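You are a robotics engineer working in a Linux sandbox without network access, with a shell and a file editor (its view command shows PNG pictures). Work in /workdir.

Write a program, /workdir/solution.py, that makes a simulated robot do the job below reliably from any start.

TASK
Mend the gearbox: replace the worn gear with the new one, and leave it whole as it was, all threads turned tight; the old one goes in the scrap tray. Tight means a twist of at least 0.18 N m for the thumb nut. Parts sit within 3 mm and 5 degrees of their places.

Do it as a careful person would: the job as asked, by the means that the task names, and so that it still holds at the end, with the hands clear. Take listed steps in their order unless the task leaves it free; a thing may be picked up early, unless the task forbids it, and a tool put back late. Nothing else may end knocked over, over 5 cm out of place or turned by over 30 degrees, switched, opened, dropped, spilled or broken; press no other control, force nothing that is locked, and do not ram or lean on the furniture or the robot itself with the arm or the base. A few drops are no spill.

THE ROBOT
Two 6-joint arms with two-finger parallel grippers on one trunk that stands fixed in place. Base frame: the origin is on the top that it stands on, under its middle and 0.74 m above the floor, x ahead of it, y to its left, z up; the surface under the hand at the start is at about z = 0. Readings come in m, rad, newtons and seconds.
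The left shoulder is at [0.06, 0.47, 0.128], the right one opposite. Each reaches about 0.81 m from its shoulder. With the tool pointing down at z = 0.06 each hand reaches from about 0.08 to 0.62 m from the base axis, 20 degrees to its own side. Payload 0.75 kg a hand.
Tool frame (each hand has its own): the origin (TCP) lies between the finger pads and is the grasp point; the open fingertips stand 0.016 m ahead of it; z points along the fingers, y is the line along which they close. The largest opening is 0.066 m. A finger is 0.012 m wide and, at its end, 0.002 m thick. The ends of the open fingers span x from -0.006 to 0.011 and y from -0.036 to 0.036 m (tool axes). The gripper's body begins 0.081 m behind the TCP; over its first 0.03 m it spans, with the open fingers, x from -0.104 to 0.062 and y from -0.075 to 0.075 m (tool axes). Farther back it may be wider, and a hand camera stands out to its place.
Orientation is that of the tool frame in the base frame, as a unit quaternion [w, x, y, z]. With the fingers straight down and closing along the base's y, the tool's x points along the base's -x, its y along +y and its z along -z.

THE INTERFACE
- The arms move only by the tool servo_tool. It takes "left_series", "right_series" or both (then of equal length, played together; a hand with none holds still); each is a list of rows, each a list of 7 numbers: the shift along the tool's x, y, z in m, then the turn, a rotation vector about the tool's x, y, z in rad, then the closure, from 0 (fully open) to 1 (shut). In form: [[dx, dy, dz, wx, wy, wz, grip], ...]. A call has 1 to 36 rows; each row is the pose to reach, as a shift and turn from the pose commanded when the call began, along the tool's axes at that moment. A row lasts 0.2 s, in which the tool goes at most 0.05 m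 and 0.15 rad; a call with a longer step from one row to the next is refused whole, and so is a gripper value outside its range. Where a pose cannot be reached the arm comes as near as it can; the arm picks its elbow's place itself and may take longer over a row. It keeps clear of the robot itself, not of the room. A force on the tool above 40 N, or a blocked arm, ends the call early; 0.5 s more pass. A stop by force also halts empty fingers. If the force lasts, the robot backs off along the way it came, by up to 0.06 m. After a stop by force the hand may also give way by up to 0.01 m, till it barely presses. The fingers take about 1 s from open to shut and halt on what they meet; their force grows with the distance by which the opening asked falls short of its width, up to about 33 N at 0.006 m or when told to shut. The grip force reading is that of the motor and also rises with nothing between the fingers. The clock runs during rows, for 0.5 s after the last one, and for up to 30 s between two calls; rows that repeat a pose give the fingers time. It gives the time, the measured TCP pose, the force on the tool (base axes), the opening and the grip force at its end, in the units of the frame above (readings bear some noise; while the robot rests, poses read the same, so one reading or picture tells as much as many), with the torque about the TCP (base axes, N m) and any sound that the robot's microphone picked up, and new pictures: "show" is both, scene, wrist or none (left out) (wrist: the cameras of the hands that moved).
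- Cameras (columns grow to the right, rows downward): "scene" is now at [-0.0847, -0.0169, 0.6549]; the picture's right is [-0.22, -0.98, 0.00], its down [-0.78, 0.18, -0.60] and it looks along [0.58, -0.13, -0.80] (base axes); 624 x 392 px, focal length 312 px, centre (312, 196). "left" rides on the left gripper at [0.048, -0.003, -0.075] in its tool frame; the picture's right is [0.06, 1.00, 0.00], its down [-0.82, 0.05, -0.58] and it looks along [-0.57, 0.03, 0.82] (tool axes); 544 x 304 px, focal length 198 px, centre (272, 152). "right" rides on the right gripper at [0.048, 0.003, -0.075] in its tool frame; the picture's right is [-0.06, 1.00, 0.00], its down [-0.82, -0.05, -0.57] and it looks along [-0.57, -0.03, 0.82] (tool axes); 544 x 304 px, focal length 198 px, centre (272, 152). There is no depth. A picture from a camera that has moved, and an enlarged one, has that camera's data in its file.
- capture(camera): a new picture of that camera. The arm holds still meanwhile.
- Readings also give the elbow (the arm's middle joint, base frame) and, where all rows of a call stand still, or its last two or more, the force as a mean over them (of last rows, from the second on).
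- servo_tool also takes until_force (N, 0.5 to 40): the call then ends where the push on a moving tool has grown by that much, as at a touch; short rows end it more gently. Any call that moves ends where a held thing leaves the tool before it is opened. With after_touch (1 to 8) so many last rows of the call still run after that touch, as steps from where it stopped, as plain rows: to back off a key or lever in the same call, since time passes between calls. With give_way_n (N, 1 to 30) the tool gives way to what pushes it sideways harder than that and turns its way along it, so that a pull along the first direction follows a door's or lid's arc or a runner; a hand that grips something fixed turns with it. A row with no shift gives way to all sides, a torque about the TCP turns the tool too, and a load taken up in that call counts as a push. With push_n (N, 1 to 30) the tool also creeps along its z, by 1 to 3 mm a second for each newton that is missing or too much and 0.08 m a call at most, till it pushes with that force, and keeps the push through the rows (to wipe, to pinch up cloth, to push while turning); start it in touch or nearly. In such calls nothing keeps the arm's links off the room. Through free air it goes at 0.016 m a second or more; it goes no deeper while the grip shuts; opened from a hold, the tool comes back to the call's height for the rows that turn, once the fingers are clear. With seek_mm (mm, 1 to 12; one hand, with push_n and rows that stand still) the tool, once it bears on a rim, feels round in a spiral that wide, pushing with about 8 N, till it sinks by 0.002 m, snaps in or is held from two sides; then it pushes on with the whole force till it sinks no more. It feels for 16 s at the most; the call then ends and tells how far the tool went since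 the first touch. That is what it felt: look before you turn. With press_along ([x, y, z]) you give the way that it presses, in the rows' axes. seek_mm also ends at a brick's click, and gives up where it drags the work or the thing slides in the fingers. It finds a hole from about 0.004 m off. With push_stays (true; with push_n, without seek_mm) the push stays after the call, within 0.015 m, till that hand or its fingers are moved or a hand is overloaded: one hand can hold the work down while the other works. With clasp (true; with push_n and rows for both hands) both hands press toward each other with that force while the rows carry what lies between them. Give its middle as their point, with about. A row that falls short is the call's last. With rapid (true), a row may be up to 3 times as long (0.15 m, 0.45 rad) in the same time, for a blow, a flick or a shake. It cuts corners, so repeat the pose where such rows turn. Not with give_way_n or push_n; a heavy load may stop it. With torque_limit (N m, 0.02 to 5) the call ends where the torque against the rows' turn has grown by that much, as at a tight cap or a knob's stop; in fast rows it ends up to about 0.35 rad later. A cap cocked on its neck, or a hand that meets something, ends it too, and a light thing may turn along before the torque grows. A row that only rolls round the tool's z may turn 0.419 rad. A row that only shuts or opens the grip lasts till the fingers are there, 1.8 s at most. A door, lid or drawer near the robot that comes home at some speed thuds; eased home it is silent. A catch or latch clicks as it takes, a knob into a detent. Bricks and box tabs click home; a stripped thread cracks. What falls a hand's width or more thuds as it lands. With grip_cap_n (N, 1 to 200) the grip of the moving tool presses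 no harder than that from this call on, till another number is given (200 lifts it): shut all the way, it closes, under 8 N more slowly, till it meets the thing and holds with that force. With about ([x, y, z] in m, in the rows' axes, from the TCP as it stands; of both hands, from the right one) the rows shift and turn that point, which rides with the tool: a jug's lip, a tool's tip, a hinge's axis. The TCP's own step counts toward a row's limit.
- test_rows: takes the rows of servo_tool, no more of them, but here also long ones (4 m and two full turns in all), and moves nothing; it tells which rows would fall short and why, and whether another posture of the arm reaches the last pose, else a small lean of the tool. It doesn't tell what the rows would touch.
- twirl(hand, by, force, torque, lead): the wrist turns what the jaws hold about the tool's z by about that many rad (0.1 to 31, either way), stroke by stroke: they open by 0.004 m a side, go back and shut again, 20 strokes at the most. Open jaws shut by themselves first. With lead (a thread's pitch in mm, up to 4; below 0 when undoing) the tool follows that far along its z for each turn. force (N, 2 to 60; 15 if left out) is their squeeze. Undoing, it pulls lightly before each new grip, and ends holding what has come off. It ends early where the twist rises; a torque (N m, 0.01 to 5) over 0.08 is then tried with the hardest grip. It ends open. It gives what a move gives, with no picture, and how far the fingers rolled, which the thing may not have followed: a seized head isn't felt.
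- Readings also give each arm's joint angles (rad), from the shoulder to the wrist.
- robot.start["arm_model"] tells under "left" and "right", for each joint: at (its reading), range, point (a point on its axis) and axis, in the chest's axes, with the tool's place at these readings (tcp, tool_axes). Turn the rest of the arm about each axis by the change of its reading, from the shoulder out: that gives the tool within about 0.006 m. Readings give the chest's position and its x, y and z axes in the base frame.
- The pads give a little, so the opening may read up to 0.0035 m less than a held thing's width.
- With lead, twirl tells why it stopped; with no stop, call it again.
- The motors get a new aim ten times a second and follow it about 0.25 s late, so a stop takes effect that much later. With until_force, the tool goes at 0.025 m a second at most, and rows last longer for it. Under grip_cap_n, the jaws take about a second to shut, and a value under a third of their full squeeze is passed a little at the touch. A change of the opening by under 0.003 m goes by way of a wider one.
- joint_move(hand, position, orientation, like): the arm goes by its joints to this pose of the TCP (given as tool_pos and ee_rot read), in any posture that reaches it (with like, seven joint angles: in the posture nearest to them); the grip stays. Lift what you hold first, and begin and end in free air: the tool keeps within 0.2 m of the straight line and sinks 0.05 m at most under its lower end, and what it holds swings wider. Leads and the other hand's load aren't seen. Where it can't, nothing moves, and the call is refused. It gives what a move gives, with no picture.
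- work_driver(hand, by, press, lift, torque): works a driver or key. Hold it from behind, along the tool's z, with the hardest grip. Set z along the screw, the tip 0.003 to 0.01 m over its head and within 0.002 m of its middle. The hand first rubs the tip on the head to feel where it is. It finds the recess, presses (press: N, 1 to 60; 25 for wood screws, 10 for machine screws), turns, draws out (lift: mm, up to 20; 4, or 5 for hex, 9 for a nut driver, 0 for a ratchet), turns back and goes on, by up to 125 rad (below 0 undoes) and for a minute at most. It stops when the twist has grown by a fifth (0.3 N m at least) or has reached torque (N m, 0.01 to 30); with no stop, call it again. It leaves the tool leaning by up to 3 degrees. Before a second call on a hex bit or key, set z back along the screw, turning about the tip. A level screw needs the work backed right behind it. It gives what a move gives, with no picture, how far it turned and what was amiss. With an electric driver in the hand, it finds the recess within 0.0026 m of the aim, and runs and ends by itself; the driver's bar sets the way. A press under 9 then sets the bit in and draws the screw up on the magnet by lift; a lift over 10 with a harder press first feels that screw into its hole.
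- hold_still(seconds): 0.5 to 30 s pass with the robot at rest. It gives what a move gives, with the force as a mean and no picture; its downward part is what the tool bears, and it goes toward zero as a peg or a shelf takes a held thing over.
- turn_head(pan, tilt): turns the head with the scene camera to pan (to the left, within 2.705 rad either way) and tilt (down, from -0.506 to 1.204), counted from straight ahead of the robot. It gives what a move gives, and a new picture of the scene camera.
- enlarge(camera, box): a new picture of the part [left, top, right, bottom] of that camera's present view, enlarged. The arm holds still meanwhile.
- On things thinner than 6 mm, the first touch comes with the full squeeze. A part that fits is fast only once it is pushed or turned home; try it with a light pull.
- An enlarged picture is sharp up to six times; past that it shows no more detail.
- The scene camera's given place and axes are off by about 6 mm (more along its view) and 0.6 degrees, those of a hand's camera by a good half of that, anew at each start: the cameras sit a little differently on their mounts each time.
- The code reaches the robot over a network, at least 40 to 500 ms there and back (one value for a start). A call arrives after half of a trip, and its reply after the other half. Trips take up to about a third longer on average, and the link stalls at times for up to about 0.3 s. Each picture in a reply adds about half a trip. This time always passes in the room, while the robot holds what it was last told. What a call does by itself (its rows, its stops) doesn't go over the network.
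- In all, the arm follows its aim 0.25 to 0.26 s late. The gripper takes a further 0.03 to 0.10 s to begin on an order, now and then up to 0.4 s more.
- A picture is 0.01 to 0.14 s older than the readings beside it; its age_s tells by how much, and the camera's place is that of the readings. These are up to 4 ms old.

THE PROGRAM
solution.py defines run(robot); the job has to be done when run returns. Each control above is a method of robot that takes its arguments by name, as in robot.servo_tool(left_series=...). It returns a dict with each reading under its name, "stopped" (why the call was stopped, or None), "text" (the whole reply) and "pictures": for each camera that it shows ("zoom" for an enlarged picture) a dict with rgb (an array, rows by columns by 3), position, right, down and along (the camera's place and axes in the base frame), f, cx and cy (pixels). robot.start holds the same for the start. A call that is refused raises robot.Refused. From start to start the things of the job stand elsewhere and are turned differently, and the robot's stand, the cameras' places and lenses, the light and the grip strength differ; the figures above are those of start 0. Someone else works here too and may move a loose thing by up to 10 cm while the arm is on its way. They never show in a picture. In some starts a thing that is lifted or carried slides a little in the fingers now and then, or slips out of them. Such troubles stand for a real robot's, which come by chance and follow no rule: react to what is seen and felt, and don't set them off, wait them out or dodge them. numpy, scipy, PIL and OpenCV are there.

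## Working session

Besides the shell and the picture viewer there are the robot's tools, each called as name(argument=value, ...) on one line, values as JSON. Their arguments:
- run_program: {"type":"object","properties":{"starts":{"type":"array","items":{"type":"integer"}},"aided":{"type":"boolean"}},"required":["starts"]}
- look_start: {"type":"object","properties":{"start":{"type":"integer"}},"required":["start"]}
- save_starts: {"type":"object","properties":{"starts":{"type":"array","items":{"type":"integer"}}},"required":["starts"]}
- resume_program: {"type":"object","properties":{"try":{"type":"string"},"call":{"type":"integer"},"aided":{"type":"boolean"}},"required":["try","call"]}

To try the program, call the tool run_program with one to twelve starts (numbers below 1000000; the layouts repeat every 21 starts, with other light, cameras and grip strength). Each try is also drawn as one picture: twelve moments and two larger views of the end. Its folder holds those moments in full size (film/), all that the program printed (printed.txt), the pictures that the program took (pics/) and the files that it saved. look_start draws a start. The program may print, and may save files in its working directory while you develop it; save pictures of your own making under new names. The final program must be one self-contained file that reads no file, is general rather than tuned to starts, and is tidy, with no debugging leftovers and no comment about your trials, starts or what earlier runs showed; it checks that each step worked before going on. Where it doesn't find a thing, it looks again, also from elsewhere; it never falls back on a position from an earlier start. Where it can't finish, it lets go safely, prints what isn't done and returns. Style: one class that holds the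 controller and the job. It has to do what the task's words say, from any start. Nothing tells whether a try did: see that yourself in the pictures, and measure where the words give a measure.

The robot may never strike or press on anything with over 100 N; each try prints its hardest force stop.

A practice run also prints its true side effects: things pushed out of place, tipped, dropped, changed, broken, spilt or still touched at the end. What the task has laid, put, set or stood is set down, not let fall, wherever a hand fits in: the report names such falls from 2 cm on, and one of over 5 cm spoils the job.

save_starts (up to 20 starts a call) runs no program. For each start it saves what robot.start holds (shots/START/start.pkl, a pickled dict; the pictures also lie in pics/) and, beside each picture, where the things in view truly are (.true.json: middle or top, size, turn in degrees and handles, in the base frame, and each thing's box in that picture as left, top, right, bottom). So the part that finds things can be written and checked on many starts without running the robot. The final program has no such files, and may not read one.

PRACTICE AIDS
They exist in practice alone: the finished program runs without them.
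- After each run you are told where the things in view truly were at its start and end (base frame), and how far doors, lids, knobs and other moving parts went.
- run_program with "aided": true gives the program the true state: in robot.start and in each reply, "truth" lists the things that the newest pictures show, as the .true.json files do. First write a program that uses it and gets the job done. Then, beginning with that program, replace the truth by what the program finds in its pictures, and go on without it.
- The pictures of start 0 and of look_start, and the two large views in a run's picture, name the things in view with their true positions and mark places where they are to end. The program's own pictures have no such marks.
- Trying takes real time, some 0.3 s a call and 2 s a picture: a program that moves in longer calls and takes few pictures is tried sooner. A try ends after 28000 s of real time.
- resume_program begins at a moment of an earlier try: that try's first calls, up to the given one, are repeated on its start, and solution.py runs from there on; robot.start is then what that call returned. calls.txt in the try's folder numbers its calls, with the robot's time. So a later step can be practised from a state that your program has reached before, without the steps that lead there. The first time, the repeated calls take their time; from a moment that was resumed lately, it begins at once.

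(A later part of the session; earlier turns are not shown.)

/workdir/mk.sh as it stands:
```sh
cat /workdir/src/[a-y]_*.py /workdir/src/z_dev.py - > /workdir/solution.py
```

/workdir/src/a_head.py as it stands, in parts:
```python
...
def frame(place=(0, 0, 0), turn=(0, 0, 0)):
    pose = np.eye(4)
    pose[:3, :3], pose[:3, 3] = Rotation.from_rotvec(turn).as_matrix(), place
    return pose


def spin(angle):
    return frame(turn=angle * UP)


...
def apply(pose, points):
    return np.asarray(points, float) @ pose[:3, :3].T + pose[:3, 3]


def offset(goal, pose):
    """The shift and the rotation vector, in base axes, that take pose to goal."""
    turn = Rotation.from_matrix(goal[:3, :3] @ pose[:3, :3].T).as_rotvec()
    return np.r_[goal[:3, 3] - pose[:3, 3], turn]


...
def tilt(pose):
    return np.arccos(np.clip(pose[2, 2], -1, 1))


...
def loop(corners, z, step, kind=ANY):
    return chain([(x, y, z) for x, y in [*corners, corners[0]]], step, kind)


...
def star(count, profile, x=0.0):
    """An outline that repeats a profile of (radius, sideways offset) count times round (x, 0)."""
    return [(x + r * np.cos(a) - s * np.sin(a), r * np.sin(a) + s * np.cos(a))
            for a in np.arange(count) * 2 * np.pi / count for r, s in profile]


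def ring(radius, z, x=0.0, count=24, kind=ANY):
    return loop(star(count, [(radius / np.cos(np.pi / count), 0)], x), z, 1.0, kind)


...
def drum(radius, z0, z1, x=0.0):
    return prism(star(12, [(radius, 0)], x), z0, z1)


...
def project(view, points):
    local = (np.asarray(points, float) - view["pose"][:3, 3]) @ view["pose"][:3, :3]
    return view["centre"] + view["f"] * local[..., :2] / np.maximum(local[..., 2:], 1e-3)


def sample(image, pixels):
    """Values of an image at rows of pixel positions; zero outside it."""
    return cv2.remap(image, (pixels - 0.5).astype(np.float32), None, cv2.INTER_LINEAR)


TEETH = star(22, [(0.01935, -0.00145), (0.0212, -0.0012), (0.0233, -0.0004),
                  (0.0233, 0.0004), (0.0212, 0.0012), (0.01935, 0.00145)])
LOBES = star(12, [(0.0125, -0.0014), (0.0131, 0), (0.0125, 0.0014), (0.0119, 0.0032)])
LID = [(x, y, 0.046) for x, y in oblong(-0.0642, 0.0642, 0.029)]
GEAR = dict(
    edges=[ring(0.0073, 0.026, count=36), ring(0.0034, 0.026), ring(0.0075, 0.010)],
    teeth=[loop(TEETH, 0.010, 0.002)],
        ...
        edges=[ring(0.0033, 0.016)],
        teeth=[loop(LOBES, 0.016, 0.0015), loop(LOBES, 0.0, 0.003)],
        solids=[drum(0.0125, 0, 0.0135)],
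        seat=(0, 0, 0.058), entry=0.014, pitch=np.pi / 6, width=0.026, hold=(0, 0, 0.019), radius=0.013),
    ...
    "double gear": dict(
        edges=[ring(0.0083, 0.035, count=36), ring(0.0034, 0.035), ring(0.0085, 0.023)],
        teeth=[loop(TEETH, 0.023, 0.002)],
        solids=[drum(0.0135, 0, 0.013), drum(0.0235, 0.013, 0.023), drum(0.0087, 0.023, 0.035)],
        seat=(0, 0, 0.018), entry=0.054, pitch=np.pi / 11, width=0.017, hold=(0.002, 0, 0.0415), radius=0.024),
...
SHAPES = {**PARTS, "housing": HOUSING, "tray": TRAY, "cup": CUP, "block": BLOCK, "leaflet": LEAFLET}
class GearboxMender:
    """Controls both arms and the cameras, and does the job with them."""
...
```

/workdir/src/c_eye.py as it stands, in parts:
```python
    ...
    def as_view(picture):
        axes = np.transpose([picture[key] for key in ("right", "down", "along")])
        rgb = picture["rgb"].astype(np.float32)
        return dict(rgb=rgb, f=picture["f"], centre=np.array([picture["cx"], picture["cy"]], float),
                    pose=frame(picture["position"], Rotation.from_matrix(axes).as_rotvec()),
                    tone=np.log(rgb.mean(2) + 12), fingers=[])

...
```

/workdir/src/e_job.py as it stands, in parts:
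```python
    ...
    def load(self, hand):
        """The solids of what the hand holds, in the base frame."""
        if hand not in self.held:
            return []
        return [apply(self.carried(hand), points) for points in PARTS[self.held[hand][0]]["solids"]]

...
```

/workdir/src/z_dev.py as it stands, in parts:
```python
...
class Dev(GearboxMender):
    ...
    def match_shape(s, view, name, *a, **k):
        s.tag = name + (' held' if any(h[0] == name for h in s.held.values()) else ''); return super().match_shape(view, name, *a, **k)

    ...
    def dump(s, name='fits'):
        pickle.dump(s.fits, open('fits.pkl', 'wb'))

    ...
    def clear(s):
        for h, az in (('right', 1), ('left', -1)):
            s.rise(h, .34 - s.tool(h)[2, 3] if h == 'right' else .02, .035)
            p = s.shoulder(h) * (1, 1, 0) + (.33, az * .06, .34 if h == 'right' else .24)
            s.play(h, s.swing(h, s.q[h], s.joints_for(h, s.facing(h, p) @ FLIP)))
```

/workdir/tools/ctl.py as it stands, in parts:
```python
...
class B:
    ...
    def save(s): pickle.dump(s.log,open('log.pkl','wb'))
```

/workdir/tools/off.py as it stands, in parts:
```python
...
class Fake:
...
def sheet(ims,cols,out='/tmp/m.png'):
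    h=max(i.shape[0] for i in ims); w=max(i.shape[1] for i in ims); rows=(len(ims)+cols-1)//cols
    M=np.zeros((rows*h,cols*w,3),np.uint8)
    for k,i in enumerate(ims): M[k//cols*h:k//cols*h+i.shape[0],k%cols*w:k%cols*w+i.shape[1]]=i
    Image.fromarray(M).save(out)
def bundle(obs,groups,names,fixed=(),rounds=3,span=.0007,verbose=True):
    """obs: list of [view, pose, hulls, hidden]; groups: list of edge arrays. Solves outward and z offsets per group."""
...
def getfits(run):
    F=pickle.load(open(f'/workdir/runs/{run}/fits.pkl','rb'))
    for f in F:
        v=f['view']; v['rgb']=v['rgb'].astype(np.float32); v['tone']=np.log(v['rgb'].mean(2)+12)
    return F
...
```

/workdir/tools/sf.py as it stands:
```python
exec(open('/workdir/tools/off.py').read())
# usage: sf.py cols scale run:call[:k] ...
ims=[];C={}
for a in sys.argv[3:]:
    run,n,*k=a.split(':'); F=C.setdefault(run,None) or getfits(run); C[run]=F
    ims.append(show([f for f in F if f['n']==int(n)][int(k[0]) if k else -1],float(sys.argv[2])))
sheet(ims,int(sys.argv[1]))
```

```bash
cd /workdir && sed -n '/KEEP unscrewed/,$p' runs/016_start0/log.txt | cut -c1-150; grep -n 'paper cup' runs/016_start0/log.txt | head -3; python3 -c "
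from PIL import Image
im=Image.open('runs/016_start0/film.png'); print(im.size); im.thumbnail((1300,1300)); im.save('/tmp/m.png')"
```

```text
#77 t128 KEEP unscrewed
#77 t128 PICK thumb nut
#80 t131    fit housing [-0.19 -0.77 -0.25] [-0.12 -0.05  0.26] 0.88
#80 t131    fit thumb nut [-0.83 -0.19 -3.02] [ 0.02 -0.37  7.02] 0.71
#82 t133    fit housing [0.15 0.78 0.28] [ 0.18 -0.01  0.04] 0.86
#83 t135    settle 1 [ 0.27 -0.02  0.43] [-0.03 -0.04  0.14]
#84 t135    fit housing [ 0.16 -0.04  0.15] [0.27 0.03 0.09] 0.98
#84 t135    settle 0 [ 0.23 -0.33  0.29] [ 0.19 -0.2   0.04]
#87 t139    fit thumb nut held [-1.55  0.18  0.08] [-0.04 -0.68  1.16] 0.56
#87 t139    fit thumb nut held [-3.95 -0.26 -3.02] [-0.13  3.46  0.96] 0.67
#87 t139    grasp thumb nut [-4.13  0.27 22.3 ] axis [3.41 0.11] gap 0.0247
      truth drive housing [0.418, 0.02, 0.036] 135.0 0
#87 t139 spot thumb nut [230. 110.   0.]
#89 t144    fit thumb nut held [-0.11 -0.29 -0.32] [-0.   -0.15  0.44] 0.57
#89 t144    fit thumb nut held [-0.76 -0.31 -1.27] [-0.18  0.87  0.51] 0.67
#89 t144    grasp thumb nut [-5.11  0.62 23.51] axis [ 4.27 -0.09] gap 0.0247
#94 t150 parked [230.65 108.58   0.  ]
#94 t150 KEEP thumb
#94 t150 PICK cover
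#97 t154    fit housing [-0.29 -0.92 -0.32] [-0.81 -0.08 -0.11] 0.83
#97 t154    fit cover [ 0.   -0.01 -1.99] [ 0.03 -0.03  0.01] 0.9
#99 t157    fit housing [ 0.63  0.67 -0.06] [0.09 0.31 0.06] 0.97
#100 t158    settle 1 [-0.29 -0.62  1.6 ] [ 0.06  0.27 -0.1 ]
#101 t158    fit housing [0.13 0.09 0.36] [ 0.07  0.09 -0.07] 0.97
#101 t158    settle 0 [-0.12 -0.69  1.25] [ 0.16  0.28 -0.03]
#104 t164    fit cover held [-0.56 -0.01  1.35] [-0.08  0.02  0.1 ] 0.92
#104 t164    fit cover held [-0.91  0.05  1.3 ] [-0.42 -0.03  0.11] 0.92
#104 t164    grasp cover [-0.43  0.07 44.89] axis [ 0.34 -0.16] gap 0.0573
      truth drive housing [0.418, 0.02, 0.036] 135.0 0
#104 t164 spot cover [180. 200.   0.]
#106 t169    fit cover held [ 0.02  0.01 -0.  ] [-0.07 -0.02  0.02] 0.93
#106 t169    fit cover held [ 0.02  0.01 -0.01] [-0.09 -0.02  0.02] 0.93
#106 t169    grasp cover [-0.39  0.11 44.9 ] axis [ 0.31 -0.23] gap 0.0573
#110 t175 parked [182.36 197.92   0.  ]
#110 t175 KEEP cover
#110 t175 PICK double gear
#113 t180    fit housing [-0.19 -0.99  0.44] [-0.18  0.58 -0.01] 0.74
#113 t180    fit double gear [ 0.26 -0.09 -3.66] [ 0.02 -0.22  0.12] 0.62
#115 t182    fit housing [-0.03  0.75 -0.41] [-0.01 -0.22  0.  ] 0.67
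#116 t184    settle 1 [-0.3  -0.14  0.28] [ 0.03 -0.22 -0.03]
#117 t184    fit housing [ 0.46 -0.05  0.82] [-0.04 -0.03 -0.01] 0.64
#117 t184    settle 0 [ 0.   -0.47 -0.54] [-0.01 -0.21 -0.03]
#120 t190    fit double gear held [-1.    0.06  1.69] [ 0.08  0.34 -1.07] 0.55
#120 t190    fit double gear held [-0.08  0.21  3.75] [ 0.33 -2.84 -0.61] 0.53
#120 t190    grasp double gear [ 1.28 -0.1  39.26] axis [0.18 0.23] gap 0.0169
      truth drive housing [0.418, 0.02, 0.036] 135.0 0
#120 t190 spot double gear [150.  80.   0.]
#122 t196    fit double gear held [0.26 0.01 0.3 ] [ 0.05 -0.44 -6.43] 0.58
#122 t196    fit double gear held [1.24 0.37 2.9 ] [ 0.68 -2.87 -6.  ] 0.54
#122 t196    grasp double gear [ 1.75 -0.11 38.96] axis [-0.26  0.24] gap 0.017
#127 t203 parked [152.27  77.79   0.  ]
#127 t203 KEEP double
#127 t203 PICK worn gear
#130 t207    fit housing [-0.45 -0.62 -0.34] [-0.07  0.24  0.02] 0.82
#130 t207    fit worn gear [ 0.36  0.   -1.24] [-0.16  0.02  8.25] 0.71
#132 t209    fit housing [ 0.62 -0.09 -0.24] [0.06 0.03 0.11] 0.79
#133 t211    settle 1 [-0.09 -0.63 -0.13] [-0.2   0.01 -0.08]
#134 t211    fit housing [-0.01 -0.3   0.22] [-0.05 -0.21  0.1 ] 0.72
#134 t211    settle 0 [-0.3  -0.71 -0.5 ] [-0.38 -0.1  -0.18]
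#137 t216    fit worn gear held [-0.57  0.08  1.65] [-0.14  0.01 -0.09] 0.63
#137 t216    fit worn gear held [-0.22  0.06  2.25] [-0.07  0.06 -0.17] 0.6
#137 t216    grasp worn gear [ 1.86  0.03 26.84] axis [-0.35 -0.34] gap 0.0154
      truth drive housing [0.418, 0.02, 0.036] 135.0 0
(1280, 1000)
```

View /tmp/m.png

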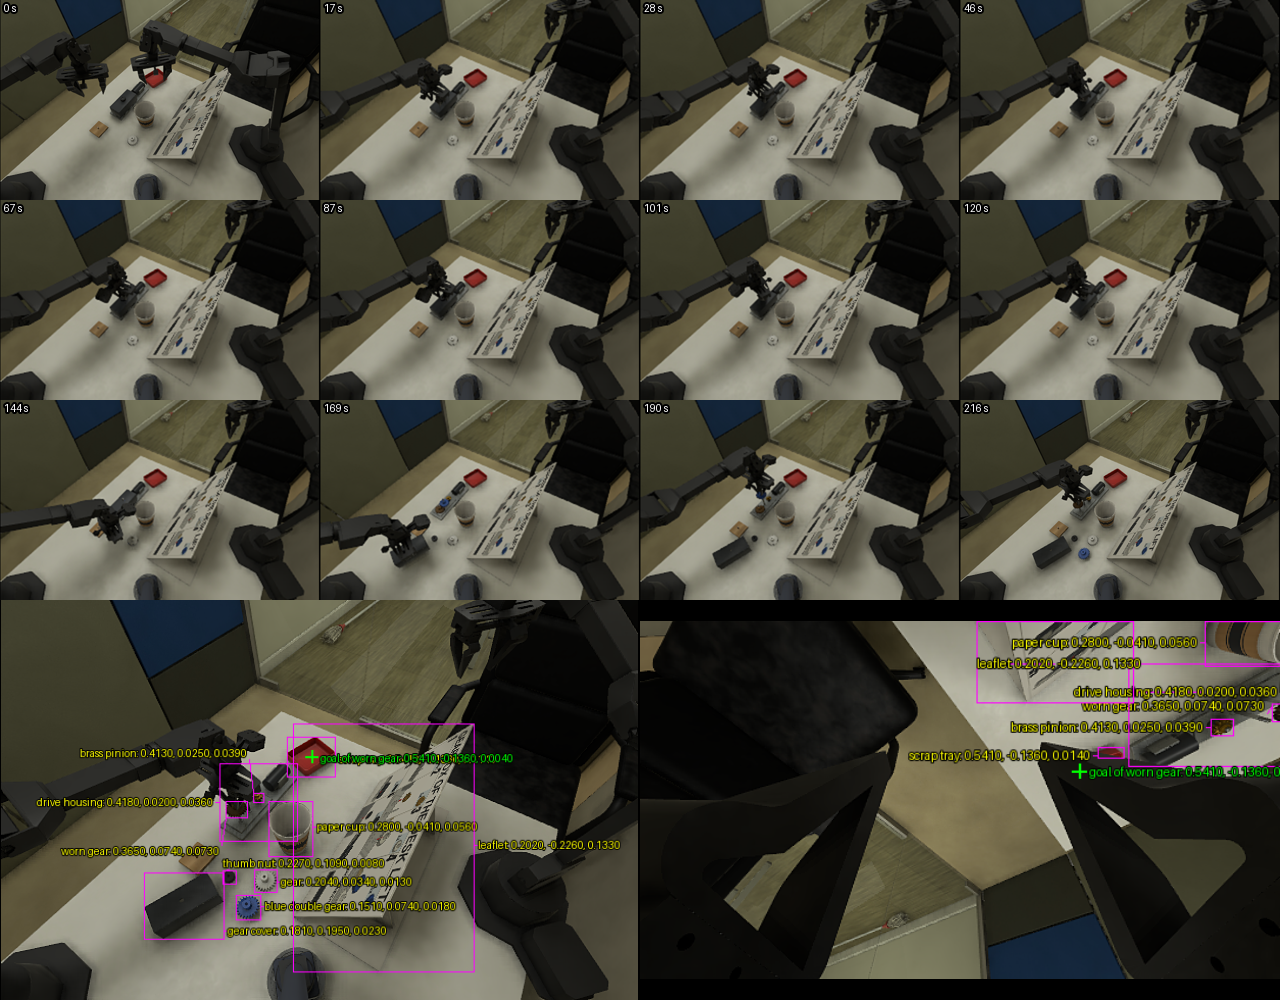

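```bash
cd /workdir && cat > /tmp/n.py <<'E'
exec(open('/workdir/tools/off.py').read())
ims=[]
for run in ('016_start0','016_start101'):
    F=[f for f in getfits(run) if f['tag']=='thumb nut held']
    for f in (F[1],F[3]):
        im=f['view']['rgb'][:,110:430]; im=np.clip(255*(im/np.percentile(im[60:250,80:240],99))**.8,0,255).astype(np.uint8)
        ims.append(cv2.resize(im,None,fx=1.7,fy=1.7,interpolation=cv2.INTER_CUBIC))
sheet(ims,2)
E
python3 /tmp/n.py
```

```text
(no output)
```

View /tmp/m.png

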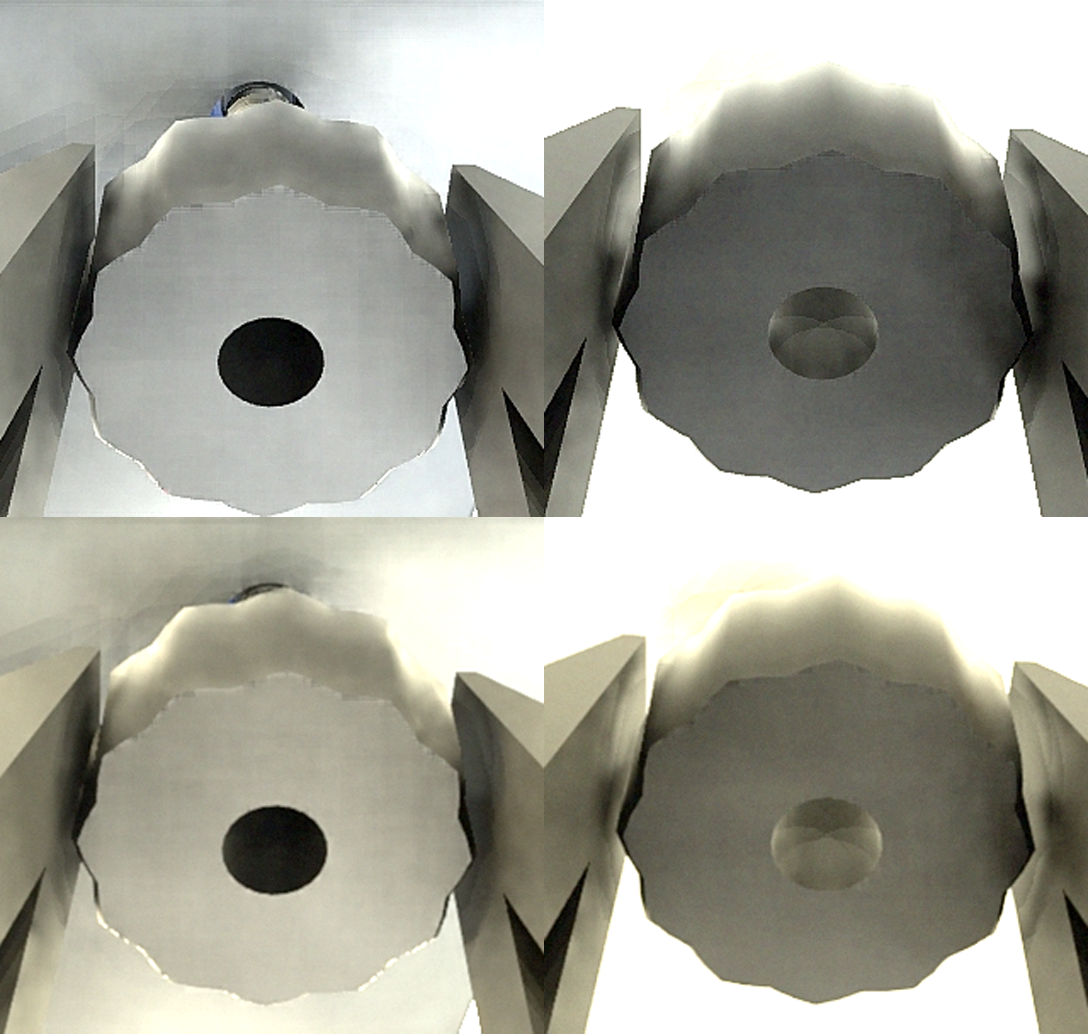

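```bash
cd /workdir && cat > /tmp/n.py <<'E'
exec(open('/workdir/tools/off.py').read())
from scipy.optimize import least_squares
f=[f for f in getfits('016_start0') if f['tag']=='thumb nut held'][1]
v=f['view']; g=[f for f in getfits('016_start0') if f['tag']=='thumb nut held'][0]['guess']
px=lambda U,V:np.array([(U+.5)/1.7+110,(V+.5)/1.7])
top={0:(277,186),1:(372,210),2:(444,277),3:(468,371),4:(440,447),5:(362,498),6:(262,515),7:(168,493),8:(96,437),9:(74,359),10:(104,268),11:(173,205)}
val={0.5:(320,205),11.5:(232,202),1.5:(402,250),10.5:(146,242),5.5:(312,501),6.5:(215,498)}
low={0:(280,100),1:(378,127),2:(443,195),11:(177,121),10:(105,183)}
hole=[(218,362),(324,362),(272,317),(270,406)]
def P(x): return frame(x[:3])@frame(g[:3,3])@spin(x[3])
def res(x):
    T=P(x); r=[]
    for D,rad,z in ((top,x[4],.016),(val,x[5],.016),(low,.013,x[6])):
        for k,uv in D.items():
            a=-k*np.pi/6*x0s; r+=list(project(v,apply(T,(rad*np.cos(a),rad*np.sin(a),z)))-px(*uv))
    c=project(v,apply(T,[(x[7]*np.cos(a),x[7]*np.sin(a),.016) for a in np.linspace(0,6.28,90)]))
    r+=[c[:,0].min()-px(*hole[0])[0],c[:,0].max()-px(*hole[1])[0],c[:,1].min()-px(*hole[2])[1],c[:,1].max()-px(*hole[3])[1]]
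    return np.array(r)
for x0s in (1,-1):
    s=least_squares(res,[0,0,0,np.radians(135),.0127,.012,.002,.0033],x_scale=[1e-3]*3+[.05]+[1e-3]*4); print(s.x*1e3,np.sqrt(2*s.cost/len(s.fun)))
print(np.degrees(tilt(g)))
E
python3 /tmp/n.py
cat > /tmp/b.py <<'E'
exec(open('/workdir/tools/off.py').read())
FF=sum([getfits(r) for r in ('016_start0','016_start101','012_start202')],[])
for name,tags in (('double gear',('double gear',)),('worn gear',('worn gear',))):
    sh=SHAPES[name]; groups=sh['edges']+sh['teeth']; names=['hubtop','bore','hubfoot','teeth']
    obs=[[f['view'],f['pose'],f['hulls'],f['hidden']] for f in FF if f['tag'].startswith(name) and f['spread'][2]<.1]
    print(name,len(obs)); bundle(obs,groups,names,fixed=('teeth.z',))
E
python3 /tmp/b.py; python3 tools/sf.py 2 1 016_start0:120:0 016_start0:122:0 016_start0:137:0 016_start0:130
```

```text
[  -0.0296   -0.0167    2.65   2534.9205   12.3963   11.3197    5.0963    3.3372] 2.2193417692757818
[ 3.5344e+08 -2.0962e+08 -6.4931e+08  2.5454e+03 -1.6388e+07  3.9449e+07 -2.3958e+08  2.6245e+07] 64.15341544276795
0.9222030252897281
double gear 8
hubtop     out   0.04 z   0.09  sd 0.07 0.16 seen 220 share 0.15 mad 0.57
bore       out  -0.06 z   0.01  sd 0.09 0.21 seen 192 share 0.22 mad 0.36
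hubfoot    out   0.11 z  -0.02  sd 0.11 0.29 seen 82 share 0.84 mad 0.14
teeth      out   0.00 z  -0.00  sd 0.03 0.00 seen 794 share 0.68 mad 0.15
worn gear 4
hubtop     out   0.20 z   0.07  sd 0.07 0.22 seen 114 share 0.77 mad 0.10
bore       out  -0.18 z   0.09  sd 0.05 0.22 seen 96 share 0.71 mad 0.04
hubfoot    out   0.16 z   0.08  sd 0.14 0.34 seen 42 share 0.83 mad 0.09
teeth      out   0.05 z  -0.00  sd 0.05 0.00 seen 411 share 0.69 mad 0.13
```

View /tmp/m.png

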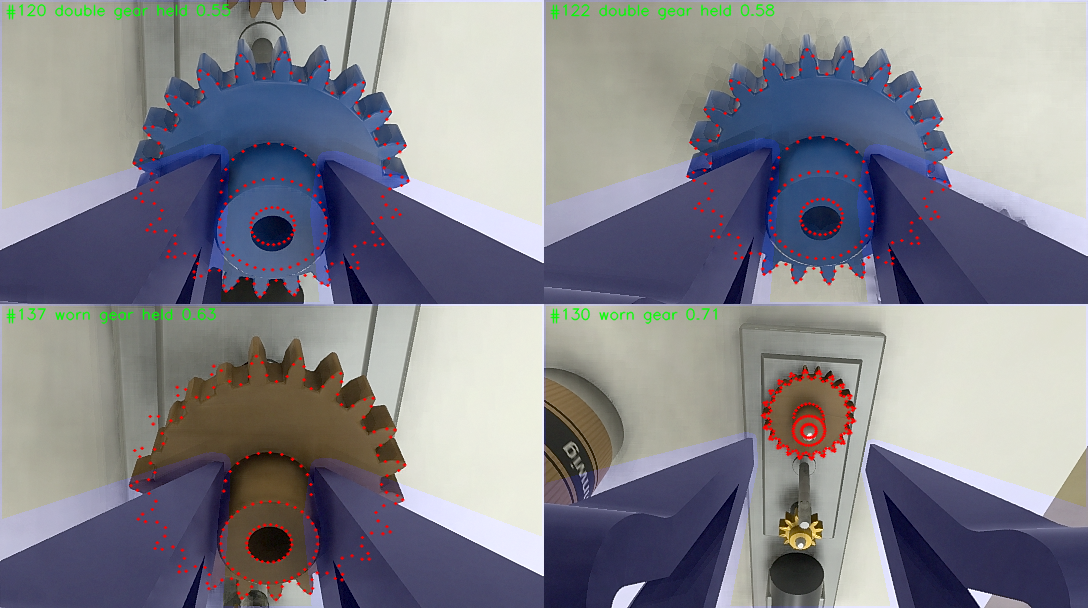

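```bash
cd /workdir && python3 - <<'E'
p='/workdir/src/a_head.py'; s=open(p).read()
s=s.replace("LOBES = star(12, [(0.0125, -0.0014), (0.0131, 0), (0.0125, 0.0014), (0.0119, 0.0032)])","LOBES = np.array(star(12, [(0.013, 0), (0.0115, 0.00308)]))")
s=s.replace("teeth=[loop(LOBES, 0.016, 0.0015), loop(LOBES, 0.0, 0.003)],\n        solids=[drum(0.0125, 0, 0.0135)],","teeth=[loop(0.955 * LOBES, 0.016, 0.0012), loop(LOBES, 0.005, 0.0012)],\n        solids=[drum(0.0122, 0.005, 0.015), drum(0.007, 0, 0.005)],")
s=s.replace("ring(0.0083, 0.035, count=36), ring(0.0034, 0.035), ring(0.0085, 0.023)","ring(0.0083, 0.0362, count=36), ring(0.0032, 0.0362), ring(0.0085, 0.023)").replace("drum(0.0087, 0.023, 0.035)","drum(0.0087, 0.023, 0.036)")
s=s.replace("ring(0.0073, 0.026, count=36), ring(0.0034, 0.026), ring(0.0075, 0.010)","ring(0.0075, 0.026, count=36), ring(0.0032, 0.026), ring(0.0076, 0.010)")
open(p,'w').write(s)
E
cat > /tmp/b.py <<'E'
exec(open('/workdir/tools/off.py').read())
FF=sum([getfits(r) for r in ('016_start0','016_start101','012_start202','015_start0','015_start101')],[])
m=GearboxMender(Fake(pickle.load(open('/workdir/shots/0/start.pkl','rb'))))
ims=[]
for name,names,fx in (('double gear',['hubtop','bore','hubfoot','teeth'],('teeth.z',)),('worn gear',['hubtop','bore','hubfoot','teeth'],('teeth.z',)),('thumb nut',['bore','top','low'],('top.z','bore.z'))):
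    sh=SHAPES[name]; groups=sh['edges']+sh['teeth']; obs=[]
    for f in FF:
        if f['tag'].startswith(name) and f['spread'][2]<.1:
            a=m.match_shape(f['view'],name,f['guess'],f['spread']); b=m.match_shape(f['view'],name,f['guess'],(0.006, 0.006, 0.2, 0.14))
            print(f['tag'],*[(offset(inv(f['guess'])@x[0],np.eye(4))*[1e3,1e3,1e3,57,57,57]).round(1).tolist()+[round(float(x[1]),2)] for x in (a,b)])
            obs.append([f['view'],a[0],m.hulls[name],f['hidden']])
    print(name,len(obs)); bundle(obs,groups,names,fixed=fx,span=.001)
E
python3 /tmp/b.py
```

```text
double gear [0.7, -0.1, -3.3, -0.0, -0.5, 0.2, 0.74] [2.3, -0.0, -1.6, -0.2, -1.8, 0.2, 0.77]
double gear held [-0.7, 0.2, 2.2, -0.0, -0.3, -1.0, 0.62] [0.8, 0.2, 4.2, -0.1, -1.1, -1.0, 0.78]
double gear held [0.8, 0.1, 1.3, -0.2, -0.6, -6.0, 0.69] [1.8, 0.1, 2.0, -0.2, -1.5, -6.4, 0.82]
double gear [0.6, 0.0, -3.3, -0.1, -0.4, 0.1, 0.67] [2.1, 0.0, -1.8, -0.1, -1.6, 0.0, 0.72]
double gear held [1.5, -0.1, 0.6, -0.2, -0.5, 0.0, 0.76] [1.8, -0.2, 0.8, -0.5, -0.9, 0.1, 0.76]
double gear held [0.2, -0.5, 0.5, -1.0, 0.2, 0.4, 0.8] [0.2, -0.6, 0.6, -1.2, 0.2, 0.4, 0.8]
double gear [0.2, 0.2, -1.4, 0.1, -0.3, 0.4, 0.57] [1.7, 0.4, -0.3, 0.5, -1.8, 0.1, 0.64]
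double gear held [0.5, -0.2, -0.2, 0.2, 0.1, -3.0, 0.65] [0.7, -0.3, 0.3, 0.1, 0.4, -3.3, 0.75]
double gear 8
hubtop     out   0.08 z   0.26  sd 0.05 0.14 seen 217 share 0.76 mad 0.07
bore       out  -0.03 z   0.46  sd 0.04 0.14 seen 192 share 0.90 mad 0.06
hubfoot    out   0.14 z   0.02  sd 0.12 0.30 seen 82 share 0.88 mad 0.13
teeth      out   0.03 z  -0.00  sd 0.04 0.00 seen 792 share 0.69 mad 0.16
worn gear [0.3, -0.0, -1.4, -0.0, -0.1, 8.2, 0.73] [0.4, -0.0, -1.1, 0.1, -0.1, 8.2, 0.72]
worn gear held [-0.4, 0.1, 2.1, 0.2, -0.2, -0.0, 0.77] [-0.1, 0.1, 2.6, 0.2, -0.3, -0.1, 0.8]
worn gear [0.4, -0.0, -1.6, -0.2, -0.1, 8.3, 0.7] [0.8, -0.0, -0.9, -0.2, -1.2, -7.8, 0.66]
worn gear held [-0.3, -0.3, 0.3, 0.0, 0.0, 0.2, 0.77] [-0.4, -0.3, 0.3, 0.1, 0.1, 0.2, 0.78]
worn gear 4
hubtop     out   0.05 z   0.05  sd 0.07 0.23 seen 113 share 0.79 mad 0.10
bore       out   0.02 z   0.05  sd 0.05 0.24 seen 96 share 0.70 mad 0.03
hubfoot    out   0.13 z   0.08  sd 0.14 0.34 seen 43 share 0.84 mad 0.08
teeth      out   0.07 z  -0.00  sd 0.06 0.00 seen 411 share 0.70 mad 0.14
thumb nut [1.4, -0.1, -0.4, -0.1, 0.4, 8.4, 0.82] [1.4, -0.1, -0.2, 0.0, 1.1, 7.6, 0.8]
thumb nut held [0.3, 0.3, 3.2, -0.0, 0.7, 0.8, 0.88] [0.6, 0.2, 3.8, -0.6, 0.7, 1.4, 0.95]
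thumb nut held [0.3, -0.1, 1.2, -0.0, 0.5, 0.3, 0.46] [4.8, 0.3, 7.1, -0.7, -2.6, 0.8, 0.94]
thumb nut [1.1, 0.2, -0.4, 0.0, 0.3, 8.9, 0.68] [0.7, 0.4, -0.5, 1.4, 1.5, 6.9, 0.63]
thumb nut held [1.4, 0.1, 1.6, 0.1, 0.4, 0.5, 0.9] [-1.0, -0.0, -0.4, 0.2, 4.2, -0.0, 0.76]
thumb nut held [0.4, 0.6, -0.1, -0.1, 0.2, -0.1, 0.4] [2.3, 0.1, 4.2, 0.8, 0.4, 0.2, 0.67]
thumb nut [0.0, -0.0, 0.1, 0.1, -0.0, 0.7, 0.25] [3.2, -0.3, 4.9, 1.0, 6.1, 1.6, 0.63]
thumb nut held [-0.1, -0.2, 0.4, 0.1, -0.1, -0.3, 0.28] [2.0, -0.6, 6.3, -1.0, 4.4, 2.9, 0.71]
thumb nut [1.2, 0.1, -0.5, -0.0, 0.3, 9.1, 0.85] [1.4, 0.2, -0.2, 0.5, 0.8, 8.2, 0.84]
thumb nut held [-3.3, -0.2, 1.8, -0.0, 0.0, 0.5, 0.4] [-1.6, 0.0, 6.1, -0.3, 2.1, 5.9, 0.79]
thumb nut [1.3, 0.2, -0.8, 0.1, 0.4, 9.0, 0.64] [1.3, 0.5, -0.4, 1.6, 1.5, 7.4, 0.66]
thumb nut held [0.8, -0.1, 2.1, 0.1, 0.2, 3.3, 0.89] [-1.3, -0.2, 0.3, 0.2, 3.8, 3.3, 0.78]
thumb nut 12
bore       out  -0.06 z   0.00  sd 0.06 0.00 seen 288 share 0.78 mad 0.09
top        out   0.10 z   0.00  sd 0.19 0.00 seen 676 share 0.64 mad 0.11
low        out  -0.11 z  -0.11  sd 0.20 0.24 seen 362 share 0.61 mad 0.16
```

```bash
cd /workdir && python3 - <<'E'
p='/workdir/src/a_head.py'; s=open(p).read()
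s=s.replace("ring(0.0083, 0.0362, count=36), ring(0.0032, 0.0362), ring(0.0085, 0.023)","ring(0.0084, 0.036, count=36), ring(0.0032, 0.0362), ring(0.0086, 0.0226)").replace("loop(TEETH, 0.023, 0.002)","loop(TEETH, 0.0226, 0.002)").replace("drum(0.0235, 0.013, 0.023), drum(0.0087, 0.023, 0.036)","drum(0.0235, 0.013, 0.0226), drum(0.0087, 0.0226, 0.036)")
open(p,'w').write(s)
E
cat > /tmp/t.py <<'E'
exec(open('/workdir/tools/off.py').read())
ims=[]
for n in (1,2,3,5,6,9,11,13,14,15,18,19):
    st=pickle.load(open(f'/workdir/shots/{n}/start.pkl','rb')); v=GearboxMender.as_view(st['pictures']['scene'])
    X,Y=np.meshgrid(np.arange(.72,-.05,-.0022),np.arange(.42,-.42,-.0022),indexing='ij')
    im=sample(v['rgb'],project(v,np.dstack([X,Y,0*X]))).astype(np.uint8).copy()
    cv2.putText(im,str(n),(5,20),0,.7,(0,255,0),2); ims.append(im)
    print(n,v['pose'][:3,3],v['f'],st['head pan, tilt'] if 'head pan, tilt' in st else '')
sheet(ims,4)
E
python3 /tmp/t.py
```

```text
1 [-0.0757 -0.0179  0.6683] 285.3 [-0.209, 0.77]
2 [-0.0755  0.0039  0.6654] 266.3 [0.047, 0.803]
3 [-0.085   0.0203  0.6555] 314.0 [0.264, 0.925]
5 [-0.0858 -0.0019  0.6513] 258.5 [-0.026, 0.979]
6 [-0.0915 -0.022   0.6489] 265.2 [-0.312, 1.014]
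9 [-0.087   0.007   0.6504] 274.9 [0.096, 0.993]
11 [-0.0808  0.024   0.6625] 323.9 [0.295, 0.838]
13 [-0.0732 -0.0107  0.6705] 264.9 [-0.122, 0.745]
14 [-0.0914  0.007   0.6458] 260.4 [0.101, 1.058]
15 [-0.0878  0.0123  0.6503] 243.1 [0.168, 0.995]
18 [-0.088  -0.0237  0.6533] 263.3 [-0.318, 0.955]
19 [-0.0777  0.0065  0.6622] 255.5 [0.079, 0.841]
```

View /tmp/m.png

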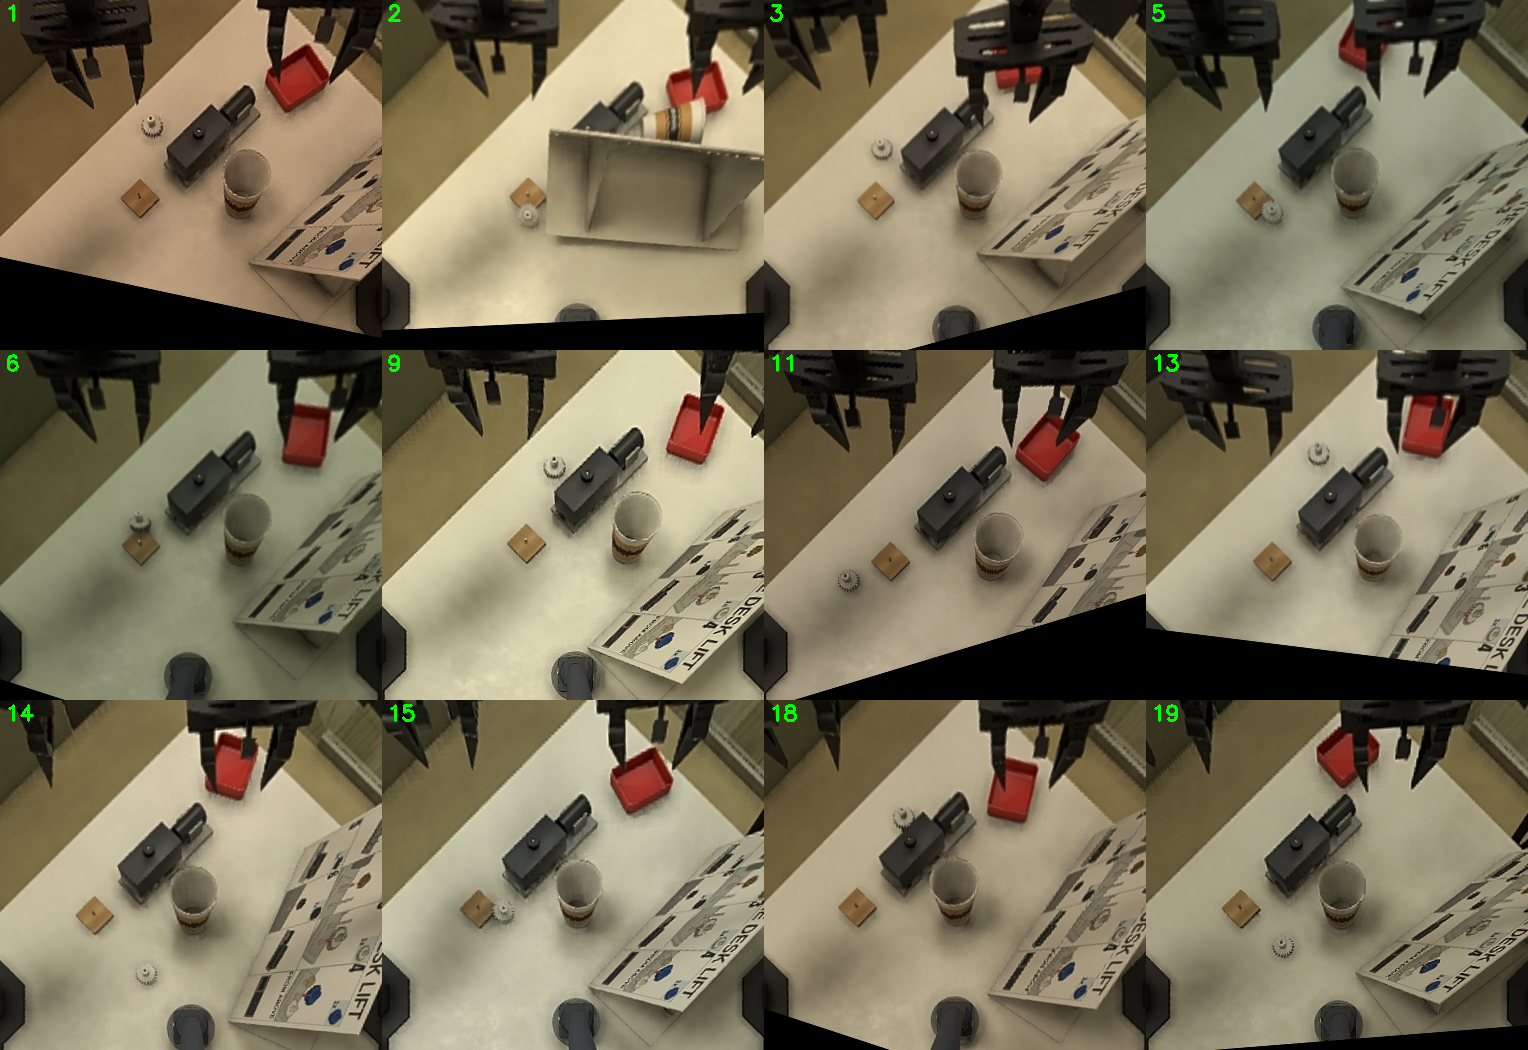

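```bash
cd /workdir && sh mk.sh <<'E'
def run(robot):
    s = Dev(robot); s.clear(); P = {}
    P['right'] = robot.turn_head(pan=-.55, tilt=.85)['pictures']['scene']
    P['mid'] = robot.turn_head(pan=.05, tilt=.95)['pictures']['scene']
    s.lenses['scene'] = s.as_view(P['mid'])
    u = project(s.lenses['scene'], np.array([.3, .12, 0])).astype(int)
    P['zoom'] = robot.enlarge(camera='scene', box=[int(u[0] - 156), int(u[1] - 98), int(u[0] + 156), int(u[1] + 98)])['pictures']['zoom']
    pickle.dump(dict(P=P, truth=s.robot.truth, q=s.q, start=robot.start), open('scene.pkl', 'wb'))
E
```

```text
(no output)
```

run_program(starts=[22,23,26,27,39,40], aided=true)

```text
start 22: the program ran to its end; ended at 13 s after 7 calls; force stops 0; side effects: none; picture: runs/017_start22/film.png
truly, at the start (base frame, m): gear middle [0.449, 0.08, 0.013], turned -31.0 degrees; gear cover middle [0.389, -0.021, 0.035], turned 135.0 degrees; thumb nut middle [0.389, -0.021, 0.066], turned 135.0 degrees; scrap tray top [0.545, -0.232, 0.004], turned 124.0 degrees; paper cup middle [0.279, -0.11, 0.056], turned 120.0 degrees; leaflet middle [0.231, -0.354, 0.133], turned 136.0 degrees; drive housing middle [0.418, -0.051, 0.036], turned 135.0 degrees; scrap tray middle [0.545, -0.232, 0.014], turned 124.0 degrees
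truly, at the end (base frame, m): gear middle [0.449, 0.08, 0.013], turned -31.0 degrees; gear cover middle [0.389, -0.021, 0.035], turned 135.0 degrees; thumb nut middle [0.389, -0.021, 0.066], turned 135.0 degrees; scrap tray top [0.545, -0.232, 0.004], turned 124.0 degrees; leaflet middle [0.231, -0.354, 0.133], turned 136.0 degrees; scrap tray middle [0.545, -0.232, 0.014], turned 124.0 degrees; paper cup middle [0.279, -0.11, 0.056], turned 120.0 degrees

start 23: the program ran to its end; ended at 12 s after 7 calls; force stops 0; side effects: none; picture: runs/017_start23/film.png
truly, at the start (base frame, m): gear middle [0.242, 0.105, 0.021], turned -134.0 degrees; gear cover middle [0.389, -0.021, 0.035], turned 135.0 degrees; thumb nut middle [0.389, -0.021, 0.066], turned 135.0 degrees; scrap tray top [0.507, -0.256, 0.004], turned 106.0 degrees; leaflet middle [0.261, -0.163, 0.166], turned 88.0 degrees; paper cup middle [0.408, -0.193, 0.037], turned -176.0 degrees; drive housing middle [0.419, -0.05, 0.036], turned 135.0 degrees; scrap tray middle [0.507, -0.256, 0.014], turned 106.0 degrees
truly, at the end (base frame, m): gear middle [0.242, 0.105, 0.021], turned -134.0 degrees; gear cover middle [0.389, -0.021, 0.035], turned 135.0 degrees; thumb nut middle [0.389, -0.021, 0.066], turned 135.0 degrees; scrap tray top [0.507, -0.256, 0.004], turned 106.0 degrees; leaflet middle [0.261, -0.163, 0.166], turned 88.0 degrees; paper cup middle [0.408, -0.193, 0.037], turned -176.0 degrees; scrap tray middle [0.507, -0.256, 0.014], turned 106.0 degrees

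start 26: the program crashed; ended at 0 s after 1 calls; force stops 0; side effects: none; picture: runs/017_start26/film.png
truly, at the start (base frame, m): gear middle [0.26, 0.136, 0.018], turned -54.0 degrees; gear cover middle [0.389, 0.049, 0.035], turned 135.0 degrees; thumb nut middle [0.389, 0.049, 0.066], turned 135.0 degrees; scrap tray top [0.634, -0.072, 0.004], turned 152.0 degrees; paper cup middle [0.279, -0.039, 0.056], turned 120.0 degrees; leaflet middle [0.171, -0.228, 0.133], turned 133.0 degrees; drive housing middle [0.418, 0.02, 0.036], turned 135.0 degrees; scrap tray middle [0.634, -0.072, 0.014], turned 152.0 degrees
truly, at the end (base frame, m): gear middle [0.26, 0.136, 0.018], turned -54.0 degrees; gear cover middle [0.389, 0.049, 0.035], turned 135.0 degrees; thumb nut middle [0.389, 0.049, 0.066], turned 135.0 degrees; scrap tray top [0.634, -0.072, 0.004], turned 152.0 degrees; paper cup middle [0.279, -0.039, 0.056], turned 120.0 degrees; leaflet middle [0.171, -0.228, 0.133], turned 133.0 degrees; drive housing middle [0.418, 0.02, 0.036], turned 135.0 degrees; scrap tray middle [0.634, -0.072, 0.014], turned 152.0 degrees
Traceback (most recent call last):
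  File "solution.py", line 981, in run
    s = Dev(robot); s.clear(); P = {}
                    ~~~~~~~^^
  File "solution.py", line 977, in clear
    s.rise(h, .34 - s.tool(h)[2, 3] if h == 'right' else .02, .035)
    ~~~~~~^^^^^^^^^^^^^^^^^^^^^^^^^^^^^^^^^^^^^^^^^^^^^^^^^^^^^^^^^
  File "solution.py", line 360, in rise
    return self.slide(hand, shifted(self.tool(hand), height * UP), step, **options)
           ~~~~~~~~~~^^^^^^^^^^^^^^^^^^^^^^^^^^^^^^^^^^^^^^^^^^^^^^^^^^^^^^^^^^^^^^
  File "solution.py", line 357, in slide
    return self.play(hand, self.line(hand, self.q[hand], goal, step), **options)
           ~~~~~~~~~^^^^^^^^^^^^^^^^^^^^^^^^^^^^^^^^^^^^^^^^^^^^^^^^^^^^^^^^^^^^
  File "solution.py", line 322, in play
    self.note(self.robot.servo_tool(**{hand + "_series": rows}, **options))
              ~~~~~~~~~~~~~~~~~~~~~^^^^^^^^^^^^^^^^^^^^^^^^^^^^^^^^^^^^^^^
  File "solution.py", line 897, in f
    r = getattr(s.r, k)(**a); s.n += 1; s.see(r)
Refused: row 5 steps farther than a row can; nothing moved

start 27: the program ran to its end; ended at 12 s after 7 calls; force stops 0; side effects: none; picture: runs/017_start27/film.png
truly, at the start (base frame, m): gear middle [0.338, 0.106, 0.021], turned -65.0 degrees; gear cover middle [0.389, -0.021, 0.035], turned 135.0 degrees; thumb nut middle [0.389, -0.021, 0.066], turned 135.0 degrees; scrap tray top [0.522, -0.251, 0.004], turned 173.0 degrees; leaflet middle [0.22, -0.304, 0.133], turned 139.0 degrees; paper cup middle [0.279, -0.11, 0.056], turned 120.0 degrees; drive housing middle [0.418, -0.051, 0.036], turned 135.0 degrees; scrap tray middle [0.522, -0.251, 0.014], turned 173.0 degrees
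truly, at the end (base frame, m): gear middle [0.338, 0.106, 0.021], turned -65.0 degrees; gear cover middle [0.389, -0.021, 0.035], turned 135.0 degrees; thumb nut middle [0.389, -0.021, 0.066], turned 135.0 degrees; scrap tray top [0.522, -0.251, 0.004], turned 173.0 degrees; leaflet middle [0.22, -0.304, 0.133], turned 139.0 degrees; scrap tray middle [0.522, -0.251, 0.014], turned 173.0 degrees; paper cup middle [0.279, -0.11, 0.056], turned 120.0 degrees

start 39: the program ran to its end; ended at 14 s after 7 calls; force stops 0; side effects: none; picture: runs/017_start39/film.png
truly, at the start (base frame, m): gear middle [0.45, 0.109, 0.013], turned 11.0 degrees; gear cover middle [0.354, 0.085, 0.035], turned 135.0 degrees; thumb nut middle [0.354, 0.085, 0.066], turned 135.0 degrees; scrap tray top [0.498, -0.127, 0.004], turned 167.0 degrees; paper cup middle [0.244, -0.004, 0.056], turned 120.0 degrees; leaflet middle [0.183, -0.268, 0.133], turned 146.0 degrees; drive housing middle [0.383, 0.056, 0.036], turned 135.0 degrees; scrap tray middle [0.498, -0.127, 0.014], turned 167.0 degrees
truly, at the end (base frame, m): gear middle [0.45, 0.109, 0.013], turned 11.0 degrees; gear cover middle [0.354, 0.085, 0.035], turned 135.0 degrees; thumb nut middle [0.354, 0.085, 0.066], turned 135.0 degrees; scrap tray top [0.498, -0.127, 0.004], turned 167.0 degrees; leaflet middle [0.183, -0.268, 0.133], turned 146.0 degrees; drive housing middle [0.383, 0.056, 0.036], turned 135.0 degrees

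start 40: the simulator could not run this start; take another
```

```bash
cd /workdir && cat > /tmp/t.py <<'E'
exec(open('/workdir/tools/off.py').read())
ims=[]
for n in (23,39,27):
    D=pickle.load(open(f'/workdir/runs/017_start{n}/scene.pkl','rb'))
    ims+=[D['P'][k]['rgb'] for k in ('mid','zoom')]
sheet(ims,2)
for n in (0,1,2,3,5,6,8,9,10,11,12,13,14,15,17,18,19):
    st=pickle.load(open(f'/workdir/shots/{n}/start.pkl','rb')); print(n,st['left_tool_pos'],st['right_tool_pos'],np.round(st['right_joint angles'],2))
E
python3 /tmp/t.py; python3 -c "
import pickle;print(pickle.load(open('/workdir/shots/0/start.pkl','rb'))['arm_model']['right']['range'])"
```

```text
0 [0.3248, 0.1379, 0.2199] [0.3373, -0.0958, 0.2187] [0.93 0.4  0.   1.04 0.   1.72 0.93]
1 [0.3348, 0.1127, 0.219] [0.3188, -0.1529, 0.2674] [0.88 0.21 0.   1.17 0.   1.79 0.88]
2 [0.337, 0.1027, 0.2188] [0.2998, -0.1871, 0.2623] [ 0.87  0.06  0.    1.39 -0.    1.72  0.86]
3 [0.3144, 0.1631, 0.2691] [0.2791, -0.0683, 0.2471] [1.07 0.39 0.   0.97 0.   1.81 1.06]
5 [0.3222, 0.1436, 0.2196] [0.3345, -0.1099, 0.2188] [0.92 0.35 0.   1.12 0.   1.69 0.92]
6 [0.3382, 0.0992, 0.2185] [0.3057, -0.1756, 0.2484] [0.87 0.1  0.   1.38 0.   1.68 0.87]
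8 [0.3018, 0.1847, 0.2637] [0.2792, -0.07, 0.2693] [1.07 0.41 0.   0.86 0.   1.9  1.06]
9 [0.3367, 0.1035, 0.2188] [0.2964, -0.1921, 0.2775] [0.87 0.04 0.   1.35 0.   1.76 0.86]
10 [0.3003, 0.187, 0.3011] [0.3343, -0.1066, 0.2191] [0.92 0.36 0.   1.11 0.   1.7  0.92]
11 [0.3257, 0.1359, 0.2197] [0.3339, -0.1111, 0.2191] [0.92 0.34 0.   1.13 0.   1.69 0.91]
12 [0.3266, 0.1333, 0.2195] [0.2806, -0.0652, 0.2707] [1.07 0.44 0.   0.81 0.   1.92 1.06]
13 [0.3251, 0.1379, 0.2193] [0.3286, -0.1264, 0.2192] [0.91 0.28 0.   1.22 0.   1.66 0.9 ]
14 [0.2802, 0.217, 0.2967] [0.3445, -0.069, 0.2184] [0.95 0.53 0.   0.84 0.   1.8  0.94]
15 [0.3708, 0.1925, 0.2197] [0.3368, -0.1004, 0.2422] [0.93 0.4  0.   0.96 0.   1.8  0.92]
17 [0.3189, 0.1521, 0.2196] [0.3405, -0.086, 0.2186] [0.94 0.45 0.   0.97 0.   1.74 0.93]
18 [0.3066, 0.1771, 0.2788] [0.3318, -0.1172, 0.2189] [0.92 0.32 0.   1.17 0.   1.67 0.91]
19 [0.2922, 0.2013, 0.3017] [0.3433, -0.0729, 0.2181] [0.95 0.51 0.   0.87 0.   1.78 0.94]
[[-3.05433, 3.05433], [-1.81514, 1.22173], [0.0, 0.0], [0.03491, 3.10669], [-3.05433, 3.05433], [-1.8326, 2.19911], [-3.05433, 3.05433]]
```

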